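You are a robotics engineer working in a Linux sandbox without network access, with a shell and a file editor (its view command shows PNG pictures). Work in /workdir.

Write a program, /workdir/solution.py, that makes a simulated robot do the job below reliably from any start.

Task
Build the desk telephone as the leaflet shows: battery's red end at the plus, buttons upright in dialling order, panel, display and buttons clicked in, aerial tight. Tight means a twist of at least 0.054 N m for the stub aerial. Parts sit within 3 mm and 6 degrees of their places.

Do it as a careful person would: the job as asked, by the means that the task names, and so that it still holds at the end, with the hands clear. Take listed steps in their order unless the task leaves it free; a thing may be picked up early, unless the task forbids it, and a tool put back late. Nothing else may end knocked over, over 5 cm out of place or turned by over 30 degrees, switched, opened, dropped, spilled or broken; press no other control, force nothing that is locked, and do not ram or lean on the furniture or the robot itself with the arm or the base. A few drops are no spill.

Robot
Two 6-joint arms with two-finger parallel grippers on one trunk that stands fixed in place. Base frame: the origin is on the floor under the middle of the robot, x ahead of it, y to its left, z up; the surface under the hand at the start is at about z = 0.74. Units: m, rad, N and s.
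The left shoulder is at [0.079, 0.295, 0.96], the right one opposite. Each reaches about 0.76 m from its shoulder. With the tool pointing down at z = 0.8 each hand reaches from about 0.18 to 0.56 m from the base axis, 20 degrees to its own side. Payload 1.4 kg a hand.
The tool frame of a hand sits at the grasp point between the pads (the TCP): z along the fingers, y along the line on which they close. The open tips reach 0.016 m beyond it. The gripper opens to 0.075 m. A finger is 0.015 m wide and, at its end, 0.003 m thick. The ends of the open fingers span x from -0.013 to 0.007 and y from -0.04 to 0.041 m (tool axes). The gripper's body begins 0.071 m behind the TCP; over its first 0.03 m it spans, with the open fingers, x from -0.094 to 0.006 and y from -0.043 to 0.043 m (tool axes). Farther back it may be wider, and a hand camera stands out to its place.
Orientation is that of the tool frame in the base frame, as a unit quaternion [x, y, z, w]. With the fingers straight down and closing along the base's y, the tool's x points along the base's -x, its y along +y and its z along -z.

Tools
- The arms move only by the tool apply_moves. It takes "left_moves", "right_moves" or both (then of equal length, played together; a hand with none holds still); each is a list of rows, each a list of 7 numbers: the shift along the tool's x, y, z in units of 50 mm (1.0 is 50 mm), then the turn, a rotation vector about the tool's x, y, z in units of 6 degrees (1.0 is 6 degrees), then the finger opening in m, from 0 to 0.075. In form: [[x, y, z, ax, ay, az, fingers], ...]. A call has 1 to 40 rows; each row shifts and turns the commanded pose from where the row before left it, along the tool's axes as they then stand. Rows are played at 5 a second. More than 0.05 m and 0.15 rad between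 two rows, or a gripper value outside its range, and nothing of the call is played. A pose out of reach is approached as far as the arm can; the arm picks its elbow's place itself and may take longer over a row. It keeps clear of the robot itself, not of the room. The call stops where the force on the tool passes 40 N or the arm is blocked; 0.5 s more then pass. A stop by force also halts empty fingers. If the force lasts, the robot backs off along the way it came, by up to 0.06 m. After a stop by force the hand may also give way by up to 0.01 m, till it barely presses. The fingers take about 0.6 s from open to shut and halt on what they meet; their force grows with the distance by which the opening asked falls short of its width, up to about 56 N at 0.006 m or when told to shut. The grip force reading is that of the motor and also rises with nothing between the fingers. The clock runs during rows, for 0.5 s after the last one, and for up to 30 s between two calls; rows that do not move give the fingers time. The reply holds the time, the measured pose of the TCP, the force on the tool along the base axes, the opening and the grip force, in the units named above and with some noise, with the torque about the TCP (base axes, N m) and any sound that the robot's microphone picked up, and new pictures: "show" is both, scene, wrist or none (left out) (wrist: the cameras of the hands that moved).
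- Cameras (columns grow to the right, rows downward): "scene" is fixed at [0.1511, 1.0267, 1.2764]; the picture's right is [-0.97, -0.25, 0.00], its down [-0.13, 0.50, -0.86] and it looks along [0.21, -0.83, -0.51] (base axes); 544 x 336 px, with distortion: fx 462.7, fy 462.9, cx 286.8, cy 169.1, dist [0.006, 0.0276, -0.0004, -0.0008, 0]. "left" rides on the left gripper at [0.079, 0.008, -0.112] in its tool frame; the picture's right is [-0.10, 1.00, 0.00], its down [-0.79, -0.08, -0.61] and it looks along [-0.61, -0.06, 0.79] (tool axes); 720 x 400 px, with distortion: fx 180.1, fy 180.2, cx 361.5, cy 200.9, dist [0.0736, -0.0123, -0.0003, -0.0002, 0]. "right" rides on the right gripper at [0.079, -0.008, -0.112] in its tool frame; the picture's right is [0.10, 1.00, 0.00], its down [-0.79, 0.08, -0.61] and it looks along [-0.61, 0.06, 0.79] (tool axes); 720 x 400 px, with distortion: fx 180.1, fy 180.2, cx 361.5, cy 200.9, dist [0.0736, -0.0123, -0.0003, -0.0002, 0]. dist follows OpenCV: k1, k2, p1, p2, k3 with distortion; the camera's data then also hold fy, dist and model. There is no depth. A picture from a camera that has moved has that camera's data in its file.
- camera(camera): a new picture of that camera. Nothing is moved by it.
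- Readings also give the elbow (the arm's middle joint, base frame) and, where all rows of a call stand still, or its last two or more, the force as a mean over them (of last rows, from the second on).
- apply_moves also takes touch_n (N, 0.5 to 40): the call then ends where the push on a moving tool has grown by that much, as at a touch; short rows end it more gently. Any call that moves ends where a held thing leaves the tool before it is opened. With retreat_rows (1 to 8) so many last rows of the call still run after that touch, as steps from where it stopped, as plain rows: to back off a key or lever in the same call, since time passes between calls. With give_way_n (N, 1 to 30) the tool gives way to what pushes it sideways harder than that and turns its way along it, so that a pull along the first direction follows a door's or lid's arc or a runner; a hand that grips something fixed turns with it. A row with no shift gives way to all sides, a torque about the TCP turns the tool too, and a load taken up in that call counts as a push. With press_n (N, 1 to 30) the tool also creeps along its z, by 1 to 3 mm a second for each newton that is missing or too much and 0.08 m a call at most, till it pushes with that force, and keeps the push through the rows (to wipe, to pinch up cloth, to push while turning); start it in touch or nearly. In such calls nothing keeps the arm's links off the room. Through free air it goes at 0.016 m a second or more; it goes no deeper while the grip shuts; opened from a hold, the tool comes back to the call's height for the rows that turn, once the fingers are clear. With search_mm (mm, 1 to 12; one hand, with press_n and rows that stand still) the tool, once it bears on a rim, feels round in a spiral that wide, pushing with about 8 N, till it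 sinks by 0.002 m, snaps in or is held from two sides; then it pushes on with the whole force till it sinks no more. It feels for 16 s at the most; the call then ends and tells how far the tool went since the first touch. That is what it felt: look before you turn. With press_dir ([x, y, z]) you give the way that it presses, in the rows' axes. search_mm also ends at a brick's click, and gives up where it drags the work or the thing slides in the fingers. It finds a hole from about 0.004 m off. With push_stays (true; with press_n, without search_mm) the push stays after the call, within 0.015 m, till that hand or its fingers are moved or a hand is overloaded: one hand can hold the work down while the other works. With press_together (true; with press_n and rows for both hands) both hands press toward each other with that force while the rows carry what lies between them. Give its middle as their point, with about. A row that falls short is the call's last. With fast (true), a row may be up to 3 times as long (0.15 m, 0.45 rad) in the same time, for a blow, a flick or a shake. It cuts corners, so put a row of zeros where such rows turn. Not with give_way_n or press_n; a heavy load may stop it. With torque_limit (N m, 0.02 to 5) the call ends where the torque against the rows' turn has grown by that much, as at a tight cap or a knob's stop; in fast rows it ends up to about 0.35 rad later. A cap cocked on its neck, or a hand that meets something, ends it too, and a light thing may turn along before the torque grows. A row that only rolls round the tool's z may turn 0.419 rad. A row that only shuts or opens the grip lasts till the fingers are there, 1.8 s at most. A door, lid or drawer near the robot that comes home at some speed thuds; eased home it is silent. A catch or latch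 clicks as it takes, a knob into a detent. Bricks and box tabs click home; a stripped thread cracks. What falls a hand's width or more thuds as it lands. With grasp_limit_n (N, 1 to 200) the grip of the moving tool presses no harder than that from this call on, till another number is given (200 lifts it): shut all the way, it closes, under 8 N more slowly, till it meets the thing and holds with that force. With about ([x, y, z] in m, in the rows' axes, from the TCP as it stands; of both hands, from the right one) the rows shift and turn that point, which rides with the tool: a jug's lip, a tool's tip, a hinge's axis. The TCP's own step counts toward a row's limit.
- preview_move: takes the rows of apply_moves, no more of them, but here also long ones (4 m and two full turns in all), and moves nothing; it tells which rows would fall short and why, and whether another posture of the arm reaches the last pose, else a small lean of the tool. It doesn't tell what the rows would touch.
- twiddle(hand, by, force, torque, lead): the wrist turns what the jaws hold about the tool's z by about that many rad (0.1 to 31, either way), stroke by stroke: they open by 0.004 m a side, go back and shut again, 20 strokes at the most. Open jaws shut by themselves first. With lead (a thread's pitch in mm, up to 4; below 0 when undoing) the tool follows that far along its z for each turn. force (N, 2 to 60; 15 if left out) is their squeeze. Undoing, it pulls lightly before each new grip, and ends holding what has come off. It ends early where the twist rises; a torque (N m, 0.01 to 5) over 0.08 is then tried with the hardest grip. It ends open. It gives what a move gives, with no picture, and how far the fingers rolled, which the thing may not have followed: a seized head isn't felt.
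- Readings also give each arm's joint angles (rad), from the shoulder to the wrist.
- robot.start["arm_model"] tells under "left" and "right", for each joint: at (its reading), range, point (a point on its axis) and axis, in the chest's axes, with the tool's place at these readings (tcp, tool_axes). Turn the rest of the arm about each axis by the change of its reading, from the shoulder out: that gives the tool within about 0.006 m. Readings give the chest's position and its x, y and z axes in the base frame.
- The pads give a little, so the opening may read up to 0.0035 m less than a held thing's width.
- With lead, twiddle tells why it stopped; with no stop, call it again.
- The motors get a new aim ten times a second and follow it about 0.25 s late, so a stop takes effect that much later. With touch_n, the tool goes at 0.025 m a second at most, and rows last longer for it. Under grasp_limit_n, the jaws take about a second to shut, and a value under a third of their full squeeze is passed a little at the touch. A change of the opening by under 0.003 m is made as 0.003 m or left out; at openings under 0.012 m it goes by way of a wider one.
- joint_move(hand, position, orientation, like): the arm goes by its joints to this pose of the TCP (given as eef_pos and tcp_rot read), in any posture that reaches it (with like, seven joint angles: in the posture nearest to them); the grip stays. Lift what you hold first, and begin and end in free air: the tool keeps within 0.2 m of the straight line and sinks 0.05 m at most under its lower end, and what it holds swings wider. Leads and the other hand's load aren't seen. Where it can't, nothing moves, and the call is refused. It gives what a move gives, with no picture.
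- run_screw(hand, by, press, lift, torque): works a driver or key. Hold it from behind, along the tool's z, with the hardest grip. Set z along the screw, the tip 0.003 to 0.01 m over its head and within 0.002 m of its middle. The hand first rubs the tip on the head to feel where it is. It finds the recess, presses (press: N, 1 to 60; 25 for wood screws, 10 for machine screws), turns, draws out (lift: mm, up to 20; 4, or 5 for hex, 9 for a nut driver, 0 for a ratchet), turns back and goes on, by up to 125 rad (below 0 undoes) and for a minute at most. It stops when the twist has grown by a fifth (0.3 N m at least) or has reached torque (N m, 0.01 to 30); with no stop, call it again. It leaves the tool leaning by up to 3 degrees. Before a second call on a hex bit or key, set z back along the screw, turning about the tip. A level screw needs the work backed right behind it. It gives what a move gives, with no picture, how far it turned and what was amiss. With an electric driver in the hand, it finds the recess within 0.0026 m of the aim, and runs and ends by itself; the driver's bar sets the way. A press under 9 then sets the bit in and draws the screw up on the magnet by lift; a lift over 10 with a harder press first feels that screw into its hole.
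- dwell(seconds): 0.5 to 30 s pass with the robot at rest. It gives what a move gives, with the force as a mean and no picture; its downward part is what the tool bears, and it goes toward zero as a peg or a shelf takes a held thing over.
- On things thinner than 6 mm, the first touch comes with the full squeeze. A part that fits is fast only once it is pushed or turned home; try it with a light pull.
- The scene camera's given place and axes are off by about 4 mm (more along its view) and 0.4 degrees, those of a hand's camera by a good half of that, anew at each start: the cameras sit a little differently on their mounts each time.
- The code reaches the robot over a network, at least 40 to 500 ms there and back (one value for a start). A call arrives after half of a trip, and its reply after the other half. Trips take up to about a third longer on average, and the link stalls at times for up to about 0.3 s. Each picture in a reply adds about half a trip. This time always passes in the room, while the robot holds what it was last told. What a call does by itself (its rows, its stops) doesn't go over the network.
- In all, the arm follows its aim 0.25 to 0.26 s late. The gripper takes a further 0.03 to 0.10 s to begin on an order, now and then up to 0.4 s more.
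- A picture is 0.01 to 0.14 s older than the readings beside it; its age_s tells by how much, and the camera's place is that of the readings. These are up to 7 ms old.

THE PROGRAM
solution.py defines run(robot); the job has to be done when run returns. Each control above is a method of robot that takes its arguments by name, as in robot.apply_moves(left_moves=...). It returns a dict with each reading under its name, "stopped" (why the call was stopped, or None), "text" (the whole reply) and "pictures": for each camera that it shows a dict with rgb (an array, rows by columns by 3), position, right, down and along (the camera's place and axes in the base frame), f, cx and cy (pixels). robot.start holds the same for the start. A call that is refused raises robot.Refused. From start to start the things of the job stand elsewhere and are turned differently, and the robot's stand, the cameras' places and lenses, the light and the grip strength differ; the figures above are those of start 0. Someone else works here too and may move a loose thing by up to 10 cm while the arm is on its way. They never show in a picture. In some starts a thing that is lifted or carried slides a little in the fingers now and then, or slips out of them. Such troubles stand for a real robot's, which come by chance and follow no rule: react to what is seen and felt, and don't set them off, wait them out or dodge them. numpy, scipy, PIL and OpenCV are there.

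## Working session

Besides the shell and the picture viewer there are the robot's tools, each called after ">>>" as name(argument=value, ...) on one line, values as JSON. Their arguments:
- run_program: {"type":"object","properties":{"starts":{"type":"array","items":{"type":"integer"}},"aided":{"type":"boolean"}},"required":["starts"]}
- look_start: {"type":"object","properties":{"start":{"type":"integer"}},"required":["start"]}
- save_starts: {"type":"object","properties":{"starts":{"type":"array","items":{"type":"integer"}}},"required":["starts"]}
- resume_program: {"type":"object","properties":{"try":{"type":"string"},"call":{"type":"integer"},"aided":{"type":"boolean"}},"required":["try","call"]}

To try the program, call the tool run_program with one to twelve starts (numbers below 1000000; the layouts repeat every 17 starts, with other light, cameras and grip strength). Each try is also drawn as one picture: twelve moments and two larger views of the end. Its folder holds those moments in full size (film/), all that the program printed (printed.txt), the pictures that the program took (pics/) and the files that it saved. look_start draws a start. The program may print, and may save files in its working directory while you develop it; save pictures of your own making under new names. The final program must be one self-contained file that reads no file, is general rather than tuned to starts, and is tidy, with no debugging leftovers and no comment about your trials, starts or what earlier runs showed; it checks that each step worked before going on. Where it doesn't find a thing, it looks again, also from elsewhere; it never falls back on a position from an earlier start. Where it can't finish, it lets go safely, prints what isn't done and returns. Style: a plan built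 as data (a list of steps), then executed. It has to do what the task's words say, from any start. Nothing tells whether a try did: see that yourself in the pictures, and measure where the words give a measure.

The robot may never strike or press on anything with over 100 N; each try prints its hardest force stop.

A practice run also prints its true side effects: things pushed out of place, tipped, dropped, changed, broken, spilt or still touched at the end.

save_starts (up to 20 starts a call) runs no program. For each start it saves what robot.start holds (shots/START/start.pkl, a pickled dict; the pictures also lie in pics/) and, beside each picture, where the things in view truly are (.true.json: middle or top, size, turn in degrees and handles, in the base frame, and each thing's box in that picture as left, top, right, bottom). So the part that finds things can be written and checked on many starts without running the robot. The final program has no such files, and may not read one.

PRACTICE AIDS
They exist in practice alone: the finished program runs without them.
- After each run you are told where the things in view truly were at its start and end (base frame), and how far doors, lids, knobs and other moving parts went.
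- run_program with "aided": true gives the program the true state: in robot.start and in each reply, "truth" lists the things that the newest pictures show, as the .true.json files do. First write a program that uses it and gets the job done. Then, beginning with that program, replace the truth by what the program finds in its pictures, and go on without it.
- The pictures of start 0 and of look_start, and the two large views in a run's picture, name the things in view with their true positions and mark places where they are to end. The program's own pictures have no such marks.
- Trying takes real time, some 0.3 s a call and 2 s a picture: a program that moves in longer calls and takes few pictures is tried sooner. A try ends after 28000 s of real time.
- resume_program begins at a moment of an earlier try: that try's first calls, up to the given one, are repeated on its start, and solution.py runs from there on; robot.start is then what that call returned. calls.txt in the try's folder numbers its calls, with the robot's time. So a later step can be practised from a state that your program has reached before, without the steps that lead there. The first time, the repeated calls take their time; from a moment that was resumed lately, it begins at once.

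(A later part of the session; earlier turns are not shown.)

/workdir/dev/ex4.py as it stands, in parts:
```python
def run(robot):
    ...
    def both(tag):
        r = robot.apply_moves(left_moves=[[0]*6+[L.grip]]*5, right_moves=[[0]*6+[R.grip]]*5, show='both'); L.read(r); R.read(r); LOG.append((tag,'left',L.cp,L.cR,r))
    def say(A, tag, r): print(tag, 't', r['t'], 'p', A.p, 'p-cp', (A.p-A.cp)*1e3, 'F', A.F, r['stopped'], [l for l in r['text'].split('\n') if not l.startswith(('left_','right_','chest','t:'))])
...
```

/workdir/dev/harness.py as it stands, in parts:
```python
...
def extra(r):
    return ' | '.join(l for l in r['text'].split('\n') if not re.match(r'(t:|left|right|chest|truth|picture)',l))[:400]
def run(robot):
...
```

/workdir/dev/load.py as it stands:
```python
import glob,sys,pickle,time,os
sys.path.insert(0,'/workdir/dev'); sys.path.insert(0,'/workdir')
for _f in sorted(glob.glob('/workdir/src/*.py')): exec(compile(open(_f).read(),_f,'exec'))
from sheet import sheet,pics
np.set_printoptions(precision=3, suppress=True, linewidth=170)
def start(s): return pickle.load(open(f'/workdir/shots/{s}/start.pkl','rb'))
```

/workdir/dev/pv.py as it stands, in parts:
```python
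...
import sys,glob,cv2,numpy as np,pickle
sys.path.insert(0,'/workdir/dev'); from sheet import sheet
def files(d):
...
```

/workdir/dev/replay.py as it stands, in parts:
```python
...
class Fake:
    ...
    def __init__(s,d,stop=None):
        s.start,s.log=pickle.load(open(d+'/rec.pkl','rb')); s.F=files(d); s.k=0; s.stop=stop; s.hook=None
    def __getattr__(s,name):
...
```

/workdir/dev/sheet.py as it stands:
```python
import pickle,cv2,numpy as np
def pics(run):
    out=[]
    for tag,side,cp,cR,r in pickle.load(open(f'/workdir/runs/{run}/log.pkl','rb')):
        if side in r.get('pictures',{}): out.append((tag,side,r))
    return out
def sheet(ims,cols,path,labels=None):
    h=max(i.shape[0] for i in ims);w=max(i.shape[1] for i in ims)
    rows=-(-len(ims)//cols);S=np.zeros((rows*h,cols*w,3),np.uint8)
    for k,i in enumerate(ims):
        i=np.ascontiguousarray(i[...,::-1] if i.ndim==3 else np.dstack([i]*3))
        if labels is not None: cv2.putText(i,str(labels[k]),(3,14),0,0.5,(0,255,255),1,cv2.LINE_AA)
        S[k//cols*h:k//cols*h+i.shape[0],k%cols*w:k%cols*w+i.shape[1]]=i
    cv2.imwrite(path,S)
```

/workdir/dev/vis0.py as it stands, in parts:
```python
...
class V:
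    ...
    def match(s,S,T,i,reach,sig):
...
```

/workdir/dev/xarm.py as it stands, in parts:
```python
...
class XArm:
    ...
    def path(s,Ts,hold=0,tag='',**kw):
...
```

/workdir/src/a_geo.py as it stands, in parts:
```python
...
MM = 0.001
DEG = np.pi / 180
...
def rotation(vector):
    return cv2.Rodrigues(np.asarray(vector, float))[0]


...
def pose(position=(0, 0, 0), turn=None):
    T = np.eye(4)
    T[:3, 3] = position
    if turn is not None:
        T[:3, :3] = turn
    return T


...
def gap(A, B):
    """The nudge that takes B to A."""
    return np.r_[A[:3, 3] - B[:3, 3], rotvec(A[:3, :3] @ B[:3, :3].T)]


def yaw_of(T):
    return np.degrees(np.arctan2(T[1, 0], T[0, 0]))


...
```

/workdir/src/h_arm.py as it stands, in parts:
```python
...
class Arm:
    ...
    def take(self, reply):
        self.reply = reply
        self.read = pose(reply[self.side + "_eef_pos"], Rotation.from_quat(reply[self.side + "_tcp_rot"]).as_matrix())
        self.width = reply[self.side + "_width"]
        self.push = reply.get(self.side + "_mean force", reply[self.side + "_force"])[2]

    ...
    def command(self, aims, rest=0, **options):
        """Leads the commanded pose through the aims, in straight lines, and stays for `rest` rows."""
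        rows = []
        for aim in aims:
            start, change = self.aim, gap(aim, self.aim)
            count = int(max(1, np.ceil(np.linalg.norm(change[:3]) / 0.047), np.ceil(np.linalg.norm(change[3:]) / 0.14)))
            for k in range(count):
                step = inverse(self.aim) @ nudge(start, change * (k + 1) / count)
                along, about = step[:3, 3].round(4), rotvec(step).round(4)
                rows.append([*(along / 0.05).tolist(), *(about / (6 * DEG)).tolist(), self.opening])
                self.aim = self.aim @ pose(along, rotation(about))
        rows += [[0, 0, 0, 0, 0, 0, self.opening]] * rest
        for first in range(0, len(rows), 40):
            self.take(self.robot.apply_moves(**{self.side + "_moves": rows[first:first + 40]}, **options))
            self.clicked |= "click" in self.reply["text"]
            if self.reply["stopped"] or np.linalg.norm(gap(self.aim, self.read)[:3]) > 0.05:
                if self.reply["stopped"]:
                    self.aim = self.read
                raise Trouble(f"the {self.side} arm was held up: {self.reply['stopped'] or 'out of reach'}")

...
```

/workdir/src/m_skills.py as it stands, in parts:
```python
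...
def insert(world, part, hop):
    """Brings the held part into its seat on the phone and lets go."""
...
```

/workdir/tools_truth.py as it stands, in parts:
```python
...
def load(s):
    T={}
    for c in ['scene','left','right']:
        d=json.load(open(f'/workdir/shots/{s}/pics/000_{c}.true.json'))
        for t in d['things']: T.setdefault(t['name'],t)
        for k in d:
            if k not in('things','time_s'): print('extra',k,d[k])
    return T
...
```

>>> run_program(starts=[0,17,34])

```text
start 0: the program ran to its end; ended at 181 s after 124 calls; force stops 0; side effects: dp panel is still touched; picture: runs/013_start0/film.png
truly, at the start (base frame, m): telephone base middle [0.381, 0.135, 0.758], turned -94.0 degrees; phone cell pack middle [0.211, 0.363, 0.752], turned -109.0 degrees; round loudspeaker middle [0.425, 0.558, 0.753], turned -55.0 degrees; main circuit board middle [0.498, -0.075, 0.759], turned -90.0 degrees; cordless handset middle [0.365, 0.448, 0.764], turned -90.0 degrees; keypad panel middle [0.365, 0.33, 0.758], turned -90.0 degrees; display unit middle [0.509, -0.261, 0.755], turned -55.0 degrees; number one button middle [0.273, -0.199, 0.753], turned -132.0 degrees; number two button middle [0.344, -0.098, 0.753], turned 53.0 degrees; number three button middle [0.231, -0.085, 0.753], turned -68.0 degrees; number four button middle [0.364, -0.175, 0.753], turned 78.0 degrees; number five button middle [0.31, -0.082, 0.754], turned -97.0 degrees; number six button middle [0.414, -0.03, 0.754], turned -82.0 degrees; call button middle [0.324, 0.002, 0.753], turned 57.0 degrees; number seven button middle [0.38, -0.123, 0.753], turned 91.0 degrees; number eight button middle [0.232, 0.058, 0.753], turned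 148.0 degrees
truly, at the end (base frame, m): telephone base middle [0.381, 0.135, 0.758], turned -94.0 degrees; phone cell pack middle [0.339, 0.136, 0.757], turned -94.0 degrees; main circuit board middle [0.423, 0.103, 0.76], turned -94.0 degrees; cordless handset middle [0.365, 0.448, 0.764], turned -90.0 degrees; keypad panel middle [0.377, 0.097, 0.783], turned -94.0 degrees; display unit middle [0.509, -0.261, 0.755], turned -55.0 degrees; number one button middle [0.273, -0.199, 0.753], turned -132.0 degrees; number two button middle [0.344, -0.098, 0.753], turned 53.0 degrees; number three button middle [0.231, -0.085, 0.753], turned -68.0 degrees; number four button middle [0.364, -0.175, 0.753], turned 78.0 degrees; number five button middle [0.31, -0.082, 0.754], turned -97.0 degrees; number six button middle [0.414, -0.03, 0.754], turned -82.0 degrees; call button middle [0.324, 0.002, 0.753], turned 57.0 degrees; number seven button middle [0.38, -0.123, 0.753], turned 91.0 degrees; number eight button middle [0.232, 0.058, 0.753], turned 148.0 degrees; number nine button middle [0.31, -0.186, 0.754], turned -83.0 degrees
^^^^^^
  File "solution.py", line 1316, in fit
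    if hop.release is None: return insert(W, part, hop)
                                   ~~~~~~^^^^^^^^^^^^^^
  File "solution.py", line 1295, in insert
    raise Trouble(f"the {part.name} does not go in")
<run_path>.Trouble: the panel does not go in

calls 124 cpu 7

start 17: the program ran to its end; ended at 200 s after 129 calls; force stops 0; side effects: none; picture: runs/013_start17/film.png
truly, at the start (base frame, m): telephone base middle [0.381, 0.135, 0.758], turned -94.0 degrees; phone cell pack middle [0.211, 0.363, 0.752], turned -109.0 degrees; round loudspeaker middle [0.425, 0.558, 0.753], turned -55.0 degrees; main circuit board middle [0.498, -0.075, 0.759], turned -90.0 degrees; cordless handset middle [0.365, 0.448, 0.764], turned -90.0 degrees; keypad panel middle [0.365, 0.33, 0.758], turned -90.0 degrees; display unit middle [0.509, -0.261, 0.755], turned -55.0 degrees; number one button middle [0.273, -0.199, 0.753], turned -132.0 degrees; number two button middle [0.344, -0.098, 0.753], turned 53.0 degrees; number three button middle [0.231, -0.085, 0.753], turned -68.0 degrees; number four button middle [0.364, -0.175, 0.753], turned 78.0 degrees; number five button middle [0.31, -0.082, 0.754], turned -97.0 degrees; number six button middle [0.414, -0.03, 0.754], turned -82.0 degrees; call button middle [0.324, 0.002, 0.753], turned 57.0 degrees; number seven button middle [0.38, -0.123, 0.753], turned 91.0 degrees; number eight button middle [0.232, 0.058, 0.753], turned 148.0 degrees
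truly, at the end (base frame, m): telephone base middle [0.381, 0.135, 0.758], turned -94.0 degrees; cordless handset middle [0.365, 0.448, 0.764], turned -90.0 degrees; keypad panel middle [0.379, 0.106, 0.778], turned -94.0 degrees; display unit middle [0.254, -0.02, 0.755], turned 60.0 degrees; number one button middle [0.273, -0.199, 0.753], turned -132.0 degrees; number two button middle [0.344, -0.098, 0.753], turned 53.0 degrees; number three button middle [0.231, -0.085, 0.753], turned -68.0 degrees; number four button middle [0.364, -0.175, 0.753], turned 78.0 degrees; number five button middle [0.31, -0.082, 0.754], turned -97.0 degrees; number six button middle [0.414, -0.03, 0.754], turned -82.0 degrees; call button middle [0.324, 0.002, 0.753], turned 57.0 degrees; number seven button middle [0.38, -0.123, 0.753], turned 91.0 degrees; number eight button middle [0.232, 0.058, 0.753], turned 148.0 degrees; number nine button middle [0.31, -0.186, 0.754], turned -83.0 degrees; star button middle [0.362, -0.03, 0.754], turned -93.0 degrees; number zero button middle [0.31, -0.134, 0.754], turned -90.0 degrees
le
    self.step(T if askew else shift(*gain * error) @ self.T, 0.008)
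    ~~~~~~~~~^^^^^^^^^^^^^^^^^^^^^^^^^^^^^^^^^^^^^^^^^^^^^^^^^^^^^^
  File "solution.py", line 866, in step
    raise Trouble(f"something is in the {self.side} hand's way")
<run_path>.Trouble: something is in the left hand's way

calls 129 cpu 7

start 34: the program ran to its end; ended at 603 s after 391 calls; force stops 0; side effects: none; picture: runs/013_start34/film.png
truly, at the start (base frame, m): telephone base middle [0.381, 0.135, 0.758], turned -94.0 degrees; phone cell pack middle [0.211, 0.363, 0.752], turned -109.0 degrees; round loudspeaker middle [0.425, 0.558, 0.753], turned -55.0 degrees; main circuit board middle [0.498, -0.075, 0.759], turned -90.0 degrees; cordless handset middle [0.365, 0.448, 0.764], turned -90.0 degrees; keypad panel middle [0.365, 0.33, 0.758], turned -90.0 degrees; display unit middle [0.509, -0.261, 0.755], turned -55.0 degrees; number one button middle [0.273, -0.199, 0.753], turned -132.0 degrees; number two button middle [0.344, -0.098, 0.753], turned 53.0 degrees; number three button middle [0.231, -0.085, 0.753], turned -68.0 degrees; number four button middle [0.364, -0.175, 0.753], turned 78.0 degrees; number five button middle [0.31, -0.082, 0.754], turned -97.0 degrees; number six button middle [0.414, -0.03, 0.754], turned -82.0 degrees; call button middle [0.324, 0.002, 0.753], turned 57.0 degrees; number seven button middle [0.38, -0.123, 0.753], turned 91.0 degrees; number eight button middle [0.232, 0.058, 0.753], turned 148.0 degrees
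truly, at the end (base frame, m): telephone base middle [0.384, 0.135, 0.758], turned -94.0 degrees; cordless handset middle [0.389, 0.201, 0.78], turned -94.0 degrees; keypad panel middle [0.382, 0.106, 0.778], turned -94.0 degrees; display unit middle [0.443, 0.116, 0.789], turned -94.0 degrees; number one button middle [0.273, -0.199, 0.753], turned -132.0 degrees; number two button middle [0.397, 0.123, 0.781], turned -94.0 degrees; number three button middle [0.231, -0.085, 0.753], turned -68.0 degrees; number four button middle [0.364, -0.175, 0.753], turned 78.0 degrees; number five button middle [0.37, 0.125, 0.781], turned -95.0 degrees; number six button middle [0.368, 0.093, 0.781], turned -95.0 degrees; call button middle [0.393, 0.06, 0.781], turned -94.0 degrees; number seven button middle [0.38, -0.123, 0.753], turned 91.0 degrees; number eight button middle [0.232, 0.058, 0.753], turned 148.0 degrees; number nine button middle [0.31, -0.186, 0.754], turned -83.0 degrees; star button middle [0.362, -0.03, 0.754], turned -93.0 degrees; number zero button middle [0.31, -0.134, 0.754], turned -90.0 degrees
calls 391 cpu 27
```

```bash
cd /workdir && grep -v "held " runs/013_start34/notes.txt | cut -c1-190
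```

```text
#12  take speaker left lean 0 sup 0.70 [ 0.4 -0.6 -0.  -0.7  0.2  2.1]
#18    grip [-0.3 -1.  -1.2 -0.2  0.6 -0.9] w 20.3 sup 0.53 [-1.5  0.1 -0.1 -0.  -0.1  0. ] sz 2.06
#21     sight phone 0.69 [-0.1 -0.5  0.4  0.1  0.1  0. ] off [ 0.7  2.4 18.1  0.   0.8  0.6] push 1.4
#23     sight phone 0.70 [-0.1 -0.2 -0.1 -0.  -0.  -0. ] off [ 0.8  0.2  8.5 -0.4 -0.4  0. ] push 1.29
#24     settled in 1 [ 0.4 -0.3 -0.  -0.3 -0.2 -0.1]
#25     kin [ 0.2  1.4  1.1  0.2 -0.2 -0.2] 
#26     sight phone 0.70 [ 0.2  0.3 -0.  -0.   0.   0. ] off [-0.2  1.   1.   0.3 -0.3 -0.2] push 3.98
#27       press 1.5 [-0.33, -0.93, 7.84] [342.7  76.8 771.9] 
#29     sight phone 0.70 [-0.1  0.  -0.  -0.  -0.  -0. ] off [ 0.   1.1  0.9  0.5 -0.5 -0.4] push 5.6
#32    done 0.68 seated 0.52 free 0.72 [ 0.   1.9  3.7 -0.7  0.4  0.3]
#34  take battery left lean 10 sup 0.59 [ 0.2 -1.9 -0.1 -0.3  0.2 -1. ]
#38    grip [-0.4 -0.1 -1.6  0.1  0.2  0.6] w 30.9 sup 0.51 [ 0.1 -0.4  0.1  0.   0.1 -0.2] sz 1.37
#41     sight phone 0.40 [-0.1 -0.4 -0.4 -0.1 -0.4 -0.1] off [-2.5  2.5 20.6 -3.1  1.2 -0.2] push 1.2
#43     sight phone 0.40 [ 0.7 -1.7 -1.8 -0.8 -0.9 -0.8] off [ 0.5  0.  12.8  0.1  0.6  0.9] push 1.31
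#45     settled in 2 [-0.   0.1  0.5 -0.  -0.4  0.5]
#46     kin [-0.4 -0.9  2.5 -0.5 -0.2  0.3] 
#47     sight phone 0.68 [-0.4 -1.3  2.2  0.9  1.2  0.9] off [ 0.9  1.7  0.4 -1.4 -1.3 -0.5] push 10.92
#49     sight phone 0.68 [-0.2 -0.1 -0.  -0.  -0.  -0. ] off [ 0.9  1.7  0.3 -1.4 -1.3 -0.5] push 12.0
#52    done 0.65 seated 0.46 free 0.72 [ 0.6  0.1 -1.1 -1.   2.4  0.5]
#55  take board right lean 20 sup 0.58 [ 0.5 -1.  -0.7  0.   0.  -0. ]
#61    grip [ 1.1  0.4 -0.6  0.4  0.   0.2] w 26.7 sup 0.53 [ 1.2  0.   0.2 -0.1  0.2 -0.1] sz 1.32
#64     sight phone 0.46 [ 0.   0.5  0.2  0.5 -0.  -0. ] off [-1.   0.4 22.2 -0.1  0.5  0.3] push 0.7
#66     sight phone 0.48 [-0.4  0.6 -0.   0.  -0.1 -0. ] off [ 0.9  2.  12.4  0.2  0.1 -0.3] push 1.17
#69     settled in 3 [ 0.1 -0.2  0.   0.   0.2 -0.5]
#70     kin [ 0.4 -0.4  4.8  0.   0.2 -0.5] 
#71     sight phone 0.65 [ 0.1  1.7 -0.5 -0.5  0.1  0.1] off [ 0.2 -1.8  5.8  0.7  0.  -0.5] push 8.79
#74     sight phone 0.66 [ 0.4  0.7 -0.1 -0.   0.  -0. ] off [-2.9 -4.5 12.2 -0.2  1.  -0.5] push 0.76
#80     settled in 6 [-1.5 -1.6 -1.5 -0.4  0.2 -0.2]
#81     kin [-0.5  0.1  6.  -0.1 -0.1 -0.1] 
#82     sight phone 0.65 [-0.5  0.9  0.1  0.   0.   0.1] off [ 1.9 -0.1  6.5  0.  -0.3 -0.3] push 3.03
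#85     sight phone 0.66 [ 0.2 -0.2 -0.  -0.  -0.  -0. ] off [ 1.8 -0.3 16.3 -0.3  0.1 -0.3] push 0.16
#91     settled in 6 [-0.2  0.9  0.6 -0.3  0.2 -0.1]
#92     kin [ 1.4  2.9  4.8  0.2  0.  -0.1] 
#93     sight phone 0.63 [-0.1  0.2 -0.   0.   0.   0. ] off [ 2.9  3.4  6.2  0.4 -0.2 -0.1] push 6.2
#96     sight phone 0.66 [ 0.1  0.1  0.1  0.  -0.  -0.1] off [-3.4 -3.2  8.8 -0.7  1.  -0.1] push -0.52
#102     settled in 6 [ 0.2 -0.1  1.3  0.2 -0.2  0.1]
#103     kin [-0.5 -0.7  2.6  0.2 -0.   0.2] 
#104     sight phone 0.64 [-0.1 -1.   0.   0.  -0.   0. ] off [ 0.   0.9  3.3  0.4 -0.   0.2] push 1.2
#105       press 1.5 [-2.01, -1.59, 1.12] [429.6  95.1 776.6] 
#106       press 3.0 [-0.7, -0.16, 0.94] [429.8  95.4 775.5] 
#107       press 4.5 [2.76, 2.5, 4.26] [429.3  95.6 772.9] 
#109     sight phone 0.64 [-0.3  0.9  0.1  0.  -0.1  0. ] off [ 0.   0.9 -0.2  0.7  0.2  0.2] push -0.8
#112    done 0.66 seated 0.64 free 0.80 [ 0.1  0.4 -1.3  0.1 -0.3  0.2]
#115  take panel left lean 1 sup 0.53 [ 0.2  2.7 -0.4  0.   0.2 -0. ]
#120    grip [-0.7  0.2 -0.3 -0.1  0.  -0.2] w 39.2 sup 0.55 [-1.1  0.  -0.2  0.2 -0.1 -0.4] sz 0.39
#123     sight phone 0.62 [ 0.1  2.3  0.  -0.3  0.1  0. ] off [ 1.8 -6.3 19.6 -0.3 -0.6 -0.4] push -1.4
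#125     sight phone 0.60 [-0.   0.4 -0.   0.1 -0.1 -0. ] off [-3.2  1.  10.9  0.2  0.7  0.3] push -0.3
#130     settled in 5 [ 0.3 -0.1 -0.8 -0.2 -0.   0.2]
#131     kin [-0.2 -0.8  0.7 -0.2 -0.   0. ] 
#132     sight phone 0.61 [ 0.4 -1.3 -0.3  0.1  0.2 -0. ] off [-0.4  0.1  1.2 -0.1 -0.1  0.2] push 3.34
#133       press 4.0 [0.33, -0.28, 9.19] [447.1 108.1 795.9] 
#134       press 8.0 [1.99, -1.26, 14.01] [446.7 108.2 795. ] 
#135       press 12.0 [1.82, -1.97, 20.8] [447.6 109.3 792.9] heard: snap
#136       press 15.7 [-1.06, -1.05, 25.13] [447.4 110.1 792.1] 
#137       press 18.0 [-2.83, -1.07, 28.26] [446.1 110.9 790.3] 
#138       press 19.5 [1.01, -4.19, 29.59] [445.9 111.3 790.2] 
#139       press 21.0 [-3.12, -1.64, 28.9] [445.7 111.5 788.7] 
#140       press 22.5 [-4.33, -1.39, 29.05] [445.3 111.9 787.6] 
#141       press 24.0 [-1.61, -2.25, 30.85] [444.5 112.2 786. ] 
#142       press 25.5 [1.17, -4.05, 32.98] [444.3 112.3 785.7] 
#144     sight phone 0.49 [-0.2 -1.5  0.2  0.1  0.2 -0.2] off [ 0.6  3.5  0.3 -0.1  0.2  0.3] push -0.7
#147    done 0.52 seated 0.32 free 0.50 [ 0.5  3.5 -0.1 -0.1  0.4  0.2]
#150  take display right lean 0 sup 0.76 [-0.3  0.1  0.1  0.7  0.3  0.5]
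#155    grip [ 1.1  0.2  0.4 -0.5  0.2  0.1] w 30.9 sup 0.75 [ 0.1 -0.   0.2 -0.1  0.3 -0. ] sz 1.19
#160    put z -0.0 2.82 tilt 1
#165  take display left lean 0 sup 0.78 [ 1.8  1.8  0.5  0.4  0.1 -0.5]
#170    grip [ 0.5 -0.6  1.2 -0.2  0.3 -0. ] w 30.9 sup 0.77 [ 0.3  0.1 -0.   0.1  0.2 -0.1] sz 0.52
#173     sight phone 0.58 [ 0.3 -1.7  0.1 -0.3  0.4  0.3] off [-2.7  1.9 22.3 -0.1 -0.1 -1. ] push -1.1
#175     sight phone 0.57 [ 0.2 -1.5  0.1 -0.   0.  -0. ] off [-1.2  1.6 18.8 -0.  -0.   0.2] push 1.11
#176     settled in 1 [-0.1 -0.1  0.4 -0.1  0.   0.2]
#177     kin [ 0.2 -0.7  5.2 -0.2 -0.1  0.2] 
#178     sight phone 0.57 [ 0.2  0.3 -0.  -0.1  0.  -0. ] off [-0.2 -0.5  5.5 -0.2 -0.1  0.2] push 1.63
#179       press 4.0 [-0.88, 0.78, 2.66] [449.3 111.7 808.2] 
#180       press 8.0 [-0.97, 1.68, 8.19] [449.1 111.3 807.2] 
#181       press 12.0 [-3.66, 3.02, 15.06] [448.9 111.4 806. ] 
#182       press 16.0 [-0.38, 3.45, 21.71] [448.5 111.6 804.3] heard: snap
#183       press 19.4 [-0.77, 4.0, 26.28] [447.5 111.8 803.2] 
#184       press 21.3 [-1.79, 4.75, 27.51] [446.6 112.  801.5] 
#185       press 22.8 [-2.47, 4.59, 27.65] [447.2 112.3 801. ] 
#186       press 24.3 [-2.19, 4.91, 28.15] [445.8 112.6 798.8] 
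#187       press 25.8 [-3.1, 5.89, 30.03] [445.9 112.3 798.4] 
#188       press 27.3 [-2.85, 5.73, 30.49] [445.1 112.4 797.5] 
#189       press 28.8 [-3.59, 6.52, 32.89] [444.8 112.4 797.2] 
#191     sight phone 0.56 [ 2.3  0.5  0.9  0.5 -0.2 -0.2] off [-0.2 -1.   0.5 -1.   0.   0.5] push -4.8
#194    done 0.57 seated 0.72 free 0.86 [-0.2 -1.3  0.9 -1.8 -0.5  0.1]
#196  take button 5 left lean 0 sup 0.88 [ 0.  -1.1 -0.  -0.6 -2.3  0.4]
#200    grip [ 0.8 -0.7  0.4 -0.1  0.5 -0.4] w 19.0 sup 0.73 [ 0.7  0.2  0.  -0.  -0.2 -0. ] sz 0.48
#203     sight phone 0.57 [-0.6 -0.2 -0.1  0.2 -0.4 -0. ] off [ 1.6  3.5 19.8  0.3  0.9  0.5] push -1.4
#205     sight phone 0.58 [-0.1 -0.1 -0.  -0.   0.   0. ] off [-0.2 -1.4 13.9 -0.1  0.1 -0.3] push -0.34
#208     settled in 3 [ 0.5 -0.1  0.1 -0.4 -0.4 -0.1]
#209     kin [ 0.5  0.6  2.3 -0.3 -0.1 -0.2] 
#210     sight phone 0.56 [ 0.4  0.3 -0.1 -0.1 -0.   0. ] off [ 1.  -0.4  2.8 -0.5 -3.2 -0.3] push 3.33
#211       press 4.0 [-2.41, 1.38, 6.95] [380.  122.1 796.8] heard: snap
#212       press 8.0 [2.11, -0.58, 15.07] [379.5 122.2 796.2] 
#213       press 12.0 [2.74, -0.61, 22.6] [378.4 122.4 794.9] 
#214       press 15.1 [1.12, 0.52, 25.65] [377.8 122.  794.1] 
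#215       press 17.2 [0.66, 0.99, 27.55] [376.7 122.4 793.6] 
#216       press 18.8 [2.03, 0.78, 29.04] [375.8 122.7 791.9] 
#217       press 20.3 [2.25, 0.66, 29.48] [375.7 123.2 791.2] 
#218       press 21.8 [3.14, 0.24, 32.23] [374.7 123.5 789.3] 
#220     sight phone 0.58 [-0.1 -0.6 -0.   0.   0.   0. ] off [ 0.8 -0.2  0.1 -1.  -2.8 -0.9] push 3.3
#223    done 0.57 seated 0.77 free 0.91 [-0.2  0.3  1.8  0.1 -3.  -0.4]
#225  take button 6 left lean 1 sup 0.86 [ 1.6 -1.7  0.1  0.1 -2.4  0.3]
#233    grip [ 0.5 -0.1 -0.5  0.2 -0.   0.2] w 18.9 sup 0.68 [ 0.1  0.   0.   0.  -0.1  0. ] sz 0.53
#236     sight phone 0.55 [ 1.3 -2.2 -1.8 -0.3 -0.6 -0.4] off [-1.7  4.4 28.   0.6  0.3  1.2] push 0.8
#238     sight phone 0.57 [ 0.2 -0.4  0.2 -0.1  0.1  0.1] off [ 0.3 -0.1 11.6  0.2  0.  -0.4] push 1.02
#244     settled in 6 [ 0.1  0.1 -0.6  0.1  0.  -0.5]
#245     kin [-0.5 -0.3  4.1  0.1  0.  -0.6] 
#246     sight phone 0.57 [ 0.3  0.2 -0.2  0.  -0.1 -0. ] off [-0.1 -0.2  5.   0.   0.  -0.5] push 7.94
#249     sight phone 0.56 [-0.3  0.6  0.3  0.  -0.   0. ] off [-0.9 -0.1 15.5  0.1  0.2 -0.6] push 1.12
#251     settled in 2 [-0.1 -0.1 -0.6 -0.1  0.1 -0.5]
#252     kin [ 0.3 -0.3  2.2 -0.1 -0.  -0.4] 
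#253     sight phone 0.56 [ 0.  -0.2  0.  -0.   0.1 -0. ] off [ 0.4 -0.   2.2 -0.  -0.2 -0.5] push 1.97
#254       press 4.0 [-1.61, 1.27, 6.72] [375.7  89.4 796.6] heard: snap
#255       press 8.0 [2.45, -0.82, 15.07] [375.1  89.3 795.7] 
#256       press 12.0 [2.16, -0.29, 21.61] [375.1  89.8 794.6] 
#257       press 15.5 [0.63, 0.4, 25.08] [373.9  89.6 793.6] 
#258       press 17.8 [0.84, 1.07, 27.76] [372.6  90.4 792.9] 
#259       press 19.3 [0.43, 0.46, 28.53] [372.6  90.6 792. ] 
#260       press 20.8 [0.86, 1.02, 29.47] [371.7  91.  790.4] 
#261       press 22.3 [2.88, 0.14, 30.61] [371.4  91.3 789.9] 
#262       press 23.8 [0.93, 0.91, 31.35] [371.1  91.3 788.7] 
#264     sight phone 0.57 [-0.2  0.1  0.  -0.   0.   0.1] off [ 0.4 -0.1  0.1 -0.6  0.3 -0.4] push 1.9
#267    done 0.58 seated 0.79 free 0.93 [-0.2  0.1  2.  -0.6 -3.2 -0.4]
#270  take button call right lean 29 sup 0.67 [-0.2 -0.4  0.   0.2 -0.  -1. ]
#274    grip [-0.4 -0.5 -0.4 -0.2 -0.1  0.2] w 19.0 sup 0.64 [-0.1 -0.1  0.   0.   0.  -0.1] sz 0.50
#279    put z -0.5 3.24 tilt 20
#284  take button call left lean 0 sup 0.66 [-0.2 -2.9 -0.  -0.3  0.4 -0.7]
#288    grip [ 0.6  0.6  0.8 -0.2 -0.2 -0.4] w 18.9 sup 0.50 [-0.7  0.   0.  -0.  -0.   0. ] sz 0.37
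#291     sight phone 0.55 [ 0.8 -0.8 -0.5 -0.2 -0.1 -0.1] off [ 0.2 -1.4 24.4 -0.3 -0.3 -0.5] push 0.0
#293     sight phone 0.57 [ 0.6 -0.2 -0.4 -0.  -0.   0. ] off [-1.7  1.3 12.7 -0.1 -1.9 -0.2] push 1.0
#295     settled in 2 [ 0.3  0.1  0.2  0.7 -0.1  0.1]
#296     kin [ 0.  -1.1  3.5  0.5  0.1  0.2] 
#297     sight phone 0.59 [ 0.7 -0.7 -0.4 -0.1  0.  -0.1] off [ 2.2  0.4  3.7  0.4 -2.1  0.4] push 5.7
#298       press 4.0 [0.63, 0.17, 8.17] [399.1  54.2 797.2] heard: snap
#299       press 8.0 [-1.96, 2.17, 10.48] [399.   54.4 796.3] 
#300       press 12.0 [3.23, -0.97, 17.34] [398.6  54.4 795.6] 
#301       press 16.0 [3.44, -0.73, 21.45] [398.3  54.5 794.7] 
#302       press 19.5 [1.21, 0.63, 24.06] [398.   54.3 794.1] 
#303       press 22.2 [1.16, 0.69, 26.99] [396.6  55.5 792.7] 
#304       press 23.8 [3.39, -0.48, 28.4] [396.3  55.6 792.5] 
#305       press 25.3 [1.7, 1.23, 29.48] [395.7  55.6 790.7] 
#306       press 26.8 [3.43, 0.27, 30.23] [395.3  55.9 789.8] 
#307       press 28.3 [2.34, 0.87, 29.19] [395.   56.1 788.7] 
#308       press 29.8 [3.64, -0.05, 32.08] [394.7  56.5 788. ] 
#310     sight phone 0.60 [-0.9  0.5  0.8  0.   0.   0.3] off [ 1.6 -0.4 -1.7 -0.2 -1.9  0.2] push -3.1
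#313    done 0.57 seated 0.62 free 0.65 [ 0.5 -0.1 -1.2  0.5 -0.3  0.8]
#316  take button 2 right lean 30 sup 0.85 [ 0.1 -0.2  0.1 -0.1 -0.5  0.2]
#320    grip [-0.3  0.5  0.6 -0.2 -0.  -0. ] w 18.9 sup 0.95 [ 1.  -0.   0.5 -0.   0.  -0. ] sz 0.40
#325    put z 0.9 1.95 tilt 20
#330  take button 2 left lean 0 sup 0.86 [-0.5 -2.7  0.1 -2.4  1.2  0.1]
#334    grip [-0.2  1.1 -0.6  0.2 -0.5 -0.1] w 18.9 sup 0.64 [ 0.   0.   0.  -0.  -0.2  0. ] sz 0.36
#337     sight phone 0.55 [ 1.9 -1.4 -1.8 -0.1 -0.1 -0.1] off [-2.4  1.2 28.5 -0.1  0.3 -0.2] push 1.4
#339     sight phone 0.56 [ 0.1 -0.1 -0.1 -0.1 -0.  -0. ] off [ 0.  -0.1 10.9 -0.2 -0.  -0.1] push 1.03
#344     settled in 5 [-0.1 -0.1  0.6 -0.1  0.  -0. ]
#345     kin [-1.3 -0.   4.6  0.1  0.3 -0. ] 
#346     sight phone 0.57 [ 0.6 -0.  -0.1 -0.1  0.1 -0. ] off [-1.1 -0.3  5.5  0.1  0.2 -0.1] push 9.05
#349     sight phone 0.56 [-0.4  1.2  0.3  0.   0.   0. ] off [-1.  -0.3 15.5  0.1  0.3 -0.1] push 1.18
#352     settled in 3 [ 0.   0.3 -0.8  0.1  0.4  0.1]
#353     kin [-0.8  0.1  1.6  0.1  0.5  0.2] 
#354     sight phone 0.57 [ 0.2 -0.  -0.1 -0.   0.  -0.1] off [-0.3  0.3  1.8  0.1  0.4  0.1] push 2.36
#355       press 4.0 [0.6, -0.65, 7.77] [404.2 120.  796. ] heard: snap
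#356       press 8.0 [-2.04, 0.86, 13.5] [404.2 120.2 795. ] 
#357       press 12.0 [3.39, -1.18, 20.18] [403.7 120.1 794.3] 
#358       press 15.9 [0.41, -0.07, 25.41] [403.1 120.3 793.2] 
#359       press 18.1 [0.29, 0.41, 27.33] [401.6 120.9 792.1] 
#360       press 19.7 [2.25, -0.42, 28.51] [401.2 120.9 792. ] 
#361       press 21.2 [2.93, -0.33, 29.46] [401.  121.  791.3] 
#362       press 22.7 [1.25, 0.63, 29.4] [400.4 120.8 790.1] 
#363       press 24.2 [3.25, -0.19, 30.64] [399.9 121.3 788.6] 
#364       press 25.7 [0.39, 0.98, 31.33] [399.4 121.3 788. ] 
#366     sight phone 0.58 [-0.4 -0.6  0.2  0.1 -0.   0.1] off [-0.1 -0.1  0.2 -0.4  0.5 -0.2] push 2.2
#369    done 0.57 seated 0.78 free 0.93 [-0.4  0.   2.2 -0.8 -2.9  0.4]
#371  take handset left lean 1 sup 0.69 [ 0.9  0.3 -0.  -0.   0.  -0.1]
#375    grip [-0.1  0.2  0.   0.  -0.3  0. ] w 37.7 sup 0.61 [-0.1 -0.1 -0.   0.2 -0.2 -0. ] sz 0.51
#378     sight phone 0.54 [ 1.2 -0.5 -1.3 -0.1 -0.3 -0.1] off [-2.5  0.6 27.8 -0.3  0.5 -0.4] push 0.1
#380     sight phone 0.53 [ 0.1 -0.  -0.1 -0.1 -0.  -0. ] off [ 0.6 -0.9 11.4 -0.  -0.   0.3] push 0.26
#381     settled in 1 [-0.  -0.1  0.7 -0.  -0.   0.4]
#382     kin [ 0.6  0.4  3.8 -0.   0.1  0.5] 
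#383     sight phone 0.56 [-0.   0.3 -0.1 -0.  -0.  -0. ] off [ 0.4 -0.8  3.7  0.   0.1  0.3] push 0.08
#384       press 1.6 [-0.08, 0.26, 0.51] [396.4 198.1 800.6] 
#385       press 3.1 [0.04, -0.14, 2.01] [396.6 197.9 798.5] 
#386       press 4.6 [-2.08, 0.54, 5.18] [396.7 198.  798. ] 
#388     sight phone 0.58 [-0.  -0.1  0.2  0.   0.1  0. ] off [ 0.7 -0.5  0.1  0.1 -0.1  0.3] push -2.4
#391    done 0.54 seated 0.39 free 0.62 [ 0.7 -0.3 -0.7  0.8 -0.3  0.1]
```

```bash
cd /workdir && sed -n '/take panel/,$p' runs/013_start0/notes.txt | cut -c1-170 | head -50; sed -n '/take panel/,$p' runs/013_start17/notes.txt | cut -c1-170 | head -40; grep -h "held " runs/013_start*/notes.txt | awk '{d=$5-$3; if (d>0.06) print}' | head -30
```

```text
#78  take panel left lean 0 sup 0.66 [ 0.2  3.1 -0.3  0.   0.3 -0. ]
#83    grip [ 0.2  0.3 -0.1 -0.1 -0.3 -0.1] w 39.1 sup 0.71 [ 0.7 -0.1 -0.4  0.3 -0.  -0.2] sz 0.42
#86       held 0.68 -> 0.68 [-0. -0. -0.  0.  0.  0.]
#86     sight phone 0.47 [-1.2 -1.2 -0.8  0.7 -0.  -1.2] off [ 4.1 -1.  21.7 -1.2 -0.4  0.4] push -0.4
#88       held 0.67 -> 0.67 [-0.1 -0.1  0.1  0.1 -0.   0. ]
#88     sight phone 0.39 [-1.1  0.3 -0.   0.3 -0.2 -1.3] off [-0.2 -0.1 10.9 -0.5  0.8  1.8] push -0.09
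#89     settled in 1 [-0.2 -0.4  0.1  0.2  0.1  0.8]
#90     kin [-0.8  0.5  4.2  0.4  0.2  0.7] 
#91       held 0.50 -> 0.68 [-0.5 -0.1 -0.1  0.2 -1.3  0.1]
#91     sight phone 0.39 [ 1.1  0.7 -0.2 -0.   0.3  0. ] off [-1.5 -1.8  5.3 -0.9  0.6  0.7] push 10.16
#94       held 0.67 -> 0.67 [ 0. -0.  0.  0. -0.  0.]
#94     sight phone 0.42 [-1.  -0.5  0.2  0.2 -0.3 -0. ] off [-1.1 -2.1 11.9 -0.6  0.6  0.5] push -0.88
#97     settled in 3 [ 0.2 -0.2  0.2  0.1  0.   0.2]
#98     kin [-1.8  0.7  3.7  0.2  0.3  0.1] 
#99       held 0.51 -> 0.67 [-0.4 -0.1 -0.4  0.2 -1.3  0.1]
#99     sight phone 0.46 [ 1.3  0.6 -0.2 -0.1  0.3  0.2] off [-2.4 -1.4  5.4 -0.9  0.6 -0.1] push 9.99
#102       held 0.67 -> 0.67 [-0.  0. -0. -0. -0. -0.]
#102     sight phone 0.42 [-1.1  0.1  0.   0.2 -0.2 -0.1] off [-0.2 -2.5 14.2 -0.6  0.3 -0.1] push -0.17
#106     settled in 4 [ 0.   0.5 -0.  -0.4  0.5  0. ]
#107     kin [ 0.2  0.9  4.6 -0.3  0.6  0.1] 
#108       held 0.57 -> 0.67 [-0.2 -0.  -0.  -0.  -0.8  0.1]
#108     sight phone 0.52 [ 1.8 -1.1 -0.3 -0.4  0.5  1.3] off [-2.7  1.3  5.5  0.   0.3 -1.4] push 9.94
#111       held 0.58 -> 0.67 [-0.2  0.  -0.  -0.  -0.8  0. ]
#111     sight phone 0.60 [ 0.4 -1.7  0.9 -0.8 -0.1  1.2] off [-2.2  0.7 12.1  0.6 -0.2 -1.9] push 0.42
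#114     settled in 3 [-0.2  0.3  0.4  0.7  0.   0.1]
#115     kin [-0.2  0.1  2.2  0.6  0.1  0.2] 
#116       held 0.44 -> 0.64 [-0.5 -0.  -0.3  0.1 -1.7  0.1]
#116     sight phone 0.61 [ 0.6 -1.8 -0.4  0.   0.2 -0.1] off [ 0.2  0.1  3.4 -1.1  0.2  0.4] push 6.26
#119       held 0.66 -> 0.66 [-0.1 -0.   0.   0.  -0.1  0. ]
#119     sight phone 0.59 [-0.8 -0.3  0.6 -0.1 -0.3 -0. ] off [-0.8 -2.8 12.3 -0.7  0.5 -0.1] push -0.45
#121     settled in 2 [-0.3 -0.3  0.2  0.2  0.   0. ]
#122     kin [-1.   0.5  2.7  0.3 -0.   0.1] 
#123       held 0.64 -> 0.65 [-0.1 -0.  -0.   0.1 -0.2  0. ]
#123     sight phone 0.59 [ 1.   0.8 -0.2 -0.1  0.3  0. ] off [-1.9 -1.2  3.8  0.4  0.1 -0. ] push 7.88
#124 Traceback (most recent call last):
  File "solution.py", line 1347, in run
    try: main(R)
         ~~~~^^^
  File "solution.py", line 1327, in main
    for n in ('speaker', 'battery', 'board', 'panel', 'display', 'button 5', 'button 6', 'button call', 'button 2', 'handset'): fit(W, n)
                                                                                                                                ~~~^^^^^^
  File "solution.py", line 1316, in fit
    if hop.release is None: return insert(W, part, hop)
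                                   ~~~~~~^^^^^^^^^^^^^^
  File "solution.py", line 1295, in insert
    raise Trouble(f"the {part.name} does not go in")
<run_path>.Trouble: the panel does not go in

#79  take panel left lean 1 sup 0.66 [ 0.8  1.8 -0.3  0.   0.4 -0. ]
#83    grip [ 0.6  0.5  0.4  0.1  0.4 -0. ] w 39.2 sup 0.69 [ 0.5  0.2  0.3 -0.4 -0.1 -0.1] sz 0.38
#86       held 0.68 -> 0.69 [-0. -0. -0. -0.  0.  0.]
#86     sight phone 0.75 [ 0.7  1.2 -0.3 -0.2  0.3  0. ] off [ 1.6 -3.2 21.9 -0.4 -0.7 -0.5] push -1.5
#88       held 0.68 -> 0.68 [-0. -0. -0. -0.  0.  0.]
#88     sight phone 0.74 [ 0.1  0.2  0.1  0.  -0.  -0.1] off [-1.2  0.4 10.8  0.1  0.2 -0. ] push 0.24
#94     settled in 6 [-0.3  0.2  0.3  0.2  0.3  0.2]
#95     kin [-0.5  0.6  0.7  0.2  0.3  0.2] 
#96       held 0.67 -> 0.67 [ 0.1 -0.   0.  -0.   0.2  0. ]
#96     sight phone 0.75 [ 0.6 -0.1 -0.4  0.1  0.2 -0. ] off [-0.   0.   1.4  0.1  0.3  0.3] push 1.34
#97       press 4.0 [-2.75, 2.01, 7.79] [450.2 108.2 795.5] 
#98       press 8.0 [-0.58, 0.33, 12.91] [449.8 108.3 794.6] 
#99       press 12.0 [1.26, -1.56, 18.6] [449.7 108.8 793.1] 
#100       press 16.0 [-1.67, -1.09, 23.86] [449.5 109.  792. ] 
#101       press 18.7 [-2.3, -1.14, 26.59] [448.7 109.7 791. ] 
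#102       press 20.5 [-1.85, -1.87, 28.44] [447.8 109.9 790. ] 
#103       press 22.0 [-0.59, -3.28, 29.71] [447.7 110.8 788.8] 
#104       press 23.5 [-2.02, -2.85, 29.55] [447.2 111.  787.7] 
#105       press 25.0 [-1.93, -2.48, 30.01] [446.6 111.1 786.4] 
#106       press 26.5 [-0.7, -3.27, 31.01] [446.4 111.2 786. ] 
#108       held 0.44 -> 0.66 [-0.3 -0.2 -1.   0.4 -1.   0.1]
#108     sight phone 0.76 [ 0.2  1.   0.2 -0.   0.1  0. ] off [-0.1  0.1  0.1  0.1  0.2  0.1] push 1.4
#111    done 0.77 seated 0.58 free 0.61 [-0.1  0.1 -0.1  0.2  0.3  0.1]
#114  take display right lean 0 sup 0.82 [ 0.1 -0.5 -0.7  0.4  0.4  0.4]
#118    grip [ 0.4  0.4 -0.3 -0.   0.1 -0.1] w 30.8 sup 0.80 [-2.1 -0.   0.2 -0.   0.  -0.1] sz 1.18
#121       held 0.75 -> 0.81 [-0.6  0.  -0.1 -0.   0.5 -0.1]
#123    put z -0.2 2.2 tilt 0
#128  take display left lean 0 sup 0.86 [-0.8  1.5  0.4  0.   0.1 -0.3]
#129 Traceback (most recent call last):
  File "solution.py", line 1347, in run
    try: main(R)
         ~~~~^^^
  File "solution.py", line 1327, in main
    for n in ('speaker', 'battery', 'board', 'panel', 'display', 'button 5', 'button 6', 'button call', 'button 2', 'handset'): fit(W, n)
                                                                                                                                ~~~^^^^^^
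  File "solution.py", line 1315, in fit
    hop = first_hop(W, part, W.phone.T @ part.seat); take(W, part, hop)
                                                     ~~~~^^^^^^^^^^^^^^
  File "solution.py", line 1224, in take
    arm.settle(part.T @ grip, 1.2, 1.2)
#25       held 0.35 -> 0.48 [ 0.9 -0.  -0.   0.   1.2 -0. ]
#27       held 0.50 -> 0.56 [ 1.1  0.1 -1.1 -0.   1.4 -0. ]
#44       held 0.71 -> 0.77 [ 0.8  0.2 -0.8  0.1  0.9 -0.2]
#46       held 0.70 -> 0.76 [ 0.8  0.2 -0.8  0.1  0.9 -0.2]
#59       held 0.60 -> 0.79 [-0.  -0.   1.2  0.  -0.7  0.1]
#61       held 0.70 -> 0.83 [-0.8  0.   0.4 -0.   0.1 -0. ]
#91       held 0.50 -> 0.68 [-0.5 -0.1 -0.1  0.2 -1.3  0.1]
#99       held 0.51 -> 0.67 [-0.4 -0.1 -0.4  0.2 -1.3  0.1]
#108       held 0.57 -> 0.67 [-0.2 -0.  -0.  -0.  -0.8  0.1]
#111       held 0.58 -> 0.67 [-0.2  0.  -0.  -0.  -0.8  0. ]
#116       held 0.44 -> 0.64 [-0.5 -0.  -0.3  0.1 -1.7  0.1]
#21       held 0.58 -> 0.67 [-0.4  0.1  1.   0.1 -0.6  0. ]
#38       held 0.58 -> 0.83 [ 1.4 -0.2 -0.9  0.1  3.6 -0.1]
#44       held 0.61 -> 0.73 [-0.4 -0.5  0.2 -0.  -1.2 -0.1]
#59       held 0.72 -> 0.79 [ 0.3  0.2  0.6  0.  -0.6  0.1]
#61       held 0.78 -> 0.87 [-0.4  0.2  0.9 -0.  -0.1  0.1]
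#69       held 0.74 -> 0.81 [-0.3  0.1  0.8 -0.1 -0.1  0.1]
#73       held 0.72 -> 0.81 [-0.3  0.1  0.9 -0.1  0.   0.1]
#108       held 0.44 -> 0.66 [-0.3 -0.2 -1.   0.4 -1.   0.1]
#121       held 0.75 -> 0.81 [-0.6  0.  -0.1 -0.   0.5 -0.1]
#26       held 0.42 -> 0.49 [-0.2  0.1 -1.5  0.1 -2.8  0. ]
#29       held 0.42 -> 0.51 [-0.2 -0.  -2.   0.1 -3.4  0. ]
#41       held 0.47 -> 0.68 [ 0.6  0.   0.6 -0.1  3.5  0.1]
#64       held 0.44 -> 0.64 [-0.5  0.1  2.1  0.  -0.7  0.4]
#66       held 0.57 -> 0.71 [-0.9 -0.   0.4 -0.  -0.2  0.1]
#85       held 0.62 -> 0.70 [ 0.2 -0.4 -0.6  0.3  0.3  0. ]
#144       held 0.31 -> 0.50 [-0.1 -0.4 -1.4  0.9 -0.7  0.2]
#203       held 0.72 -> 0.78 [-0.2  0.  -0.3 -0.  -1.5  0.1]
#210       held 0.64 -> 0.78 [-1.  -0.1  0.4  0.  -3.1 -0. ]
#246       held 0.74 -> 0.81 [-0.5  0.  -0.  -0.  -1.9  0. ]
```

View /workdir/runs/013_start34/film.png

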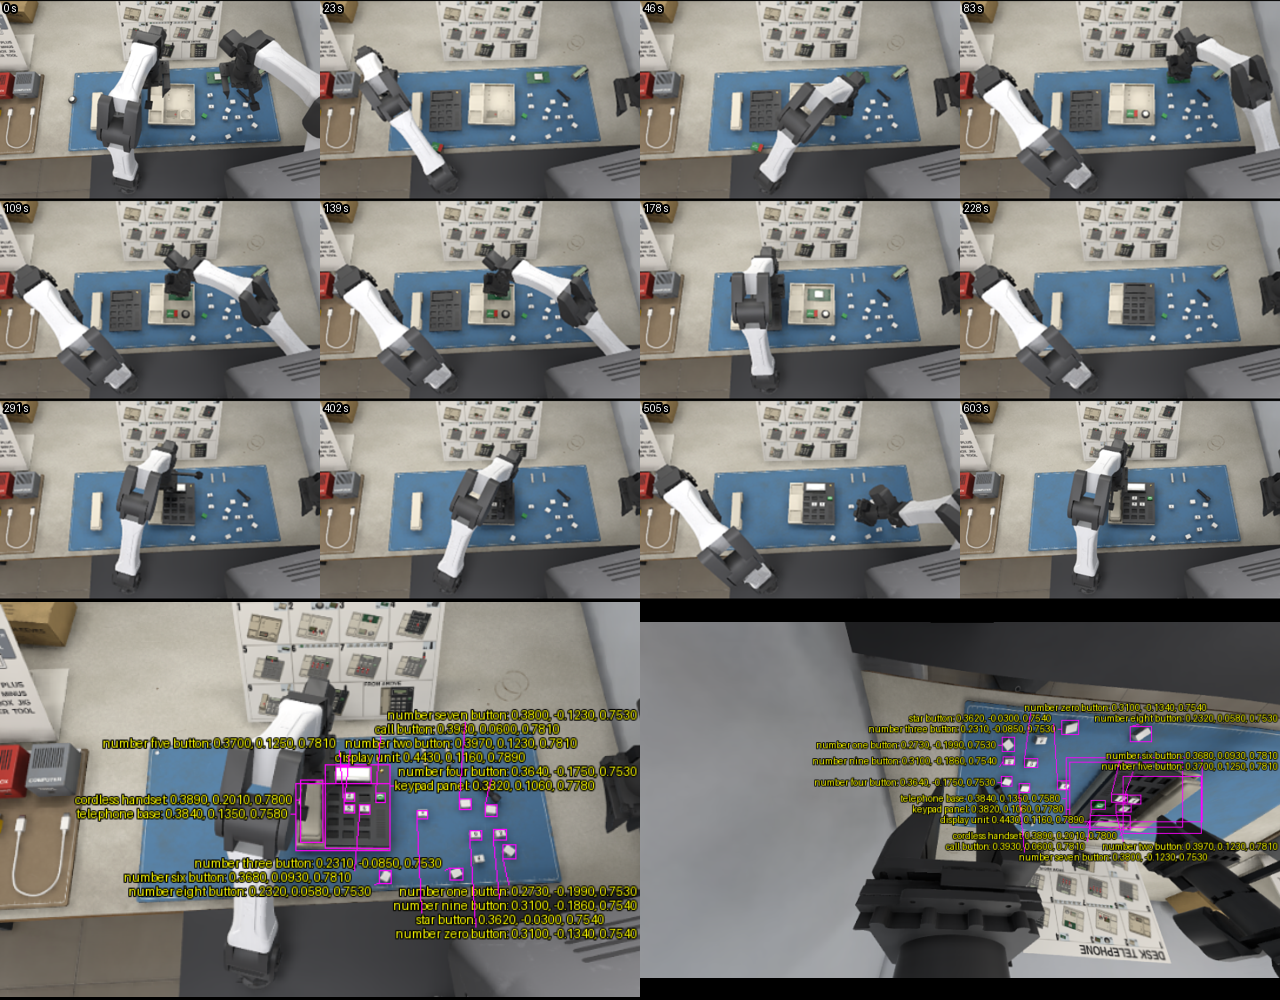

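```bash
cd /workdir && cat > dev/calls.py <<'EOF'
"calls.py run a b : readings of calls a..b"
import sys; sys.path.insert(0,'/workdir/dev')
from load import *
np.set_printoptions(precision=1,suppress=True,linewidth=200)
d=sorted(glob.glob(f'/workdir/runs/{sys.argv[1]}*'))[0]; st,log=pickle.load(open(d+'/rec.pkl','rb')); a,b=map(int,sys.argv[2:4])
rd=lambda r,s: pose(r[s+'_eef_pos'],Rotation.from_quat(r[s+'_tcp_rot']).as_matrix()); A={s:rd(st,s) for s in ('left','right')}
for k,(n,kw,r) in enumerate(log,1):
    if n=='camera':
        if a<=k<=b: print(k,'camera',kw['camera'])
        continue
    s=kw.get('hand') or ('left' if 'left_moves' in kw else 'right')
    for row in kw.get(s+'_moves',[]):
        row=np.array(row); A[s]=A[s]@pose((row[:3]*.05).round(4),rotation((row[3:6]*6*DEG).round(4)))
    ex=' | '.join(l for l in r['text'].split('\n') if not re.match(r'(t:|left|right|chest|truth|picture)',l))
    T=rd(r,s)
    if a<=k<=b or (ex and len(sys.argv)>4): print(k,n[:5],s[0],len(kw.get(s+'_moves',[])),T[:3,3]*1e3,'z',(T[:3,2]*100).round(),'yaw %.0f'%yaw_of(T),'lag',gap(T,A[s])/np.repeat([MM,DEG],3),'F',r[s+'_force'],'w',r[s+'_width'],ex[:300])
    if r['stopped'] or n!='apply_moves': A[s]=T
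EOF
python dev/calls.py 013_start17 124 130 x; python dev/pv.py 013_start17 2 1.2 0,0,720,400 96 111 128 121
```

```text
107 apply l 2 [438.  101.4 797.1] z [   3.   -4. -100.] yaw 85 lag [ 0.2  1.1  1.2  0.5 -0.6 -0. ] F [-1.3, -1.9, 1.4] w 0.0392 heard: snap
124 apply r 3 [247.1 -11.6 772.3] z [  -1.    6. -100.] yaw -121 lag [-1.3  0.5  1.1  0.3  0.3 -0.3] F [0.2, 0.8, 0.9] w 0.0429 
125 apply r 1 [249.9  -8.5 804.6] z [  -0.    8. -100.] yaw -121 lag [ 2.4  3.5 -2.7  0.8 -0.6 -0. ] F [-0.2, -0.4, -1.0] w 0.0429 
126 apply r 12 [ 241.2 -303.4  999. ] z [   5.    3. -100.] yaw 180 lag [ 1.3 -0.3 -1.1  0.  -0.4  0.5] F [-0.2, -0.2, -1.1] w 0.0429 
127 apply l 24 [242.5 -38.3 807.2] z [  -1.   -8. -100.] yaw 59 lag [ 0.1  0.8  2.  -0.1  0.3  0.6] F [-1.8, 4.0, 0.4] w 0.0431 
128 camera left
129 apply l 3 [242.6 -38.3 807.2] z [  -1.   -8. -100.] yaw 59 lag [ 0.3 -2.2 24.6 -0.3  0.4  1.7] F [-1.0, 3.7, 0.4] w 0.0431 
```

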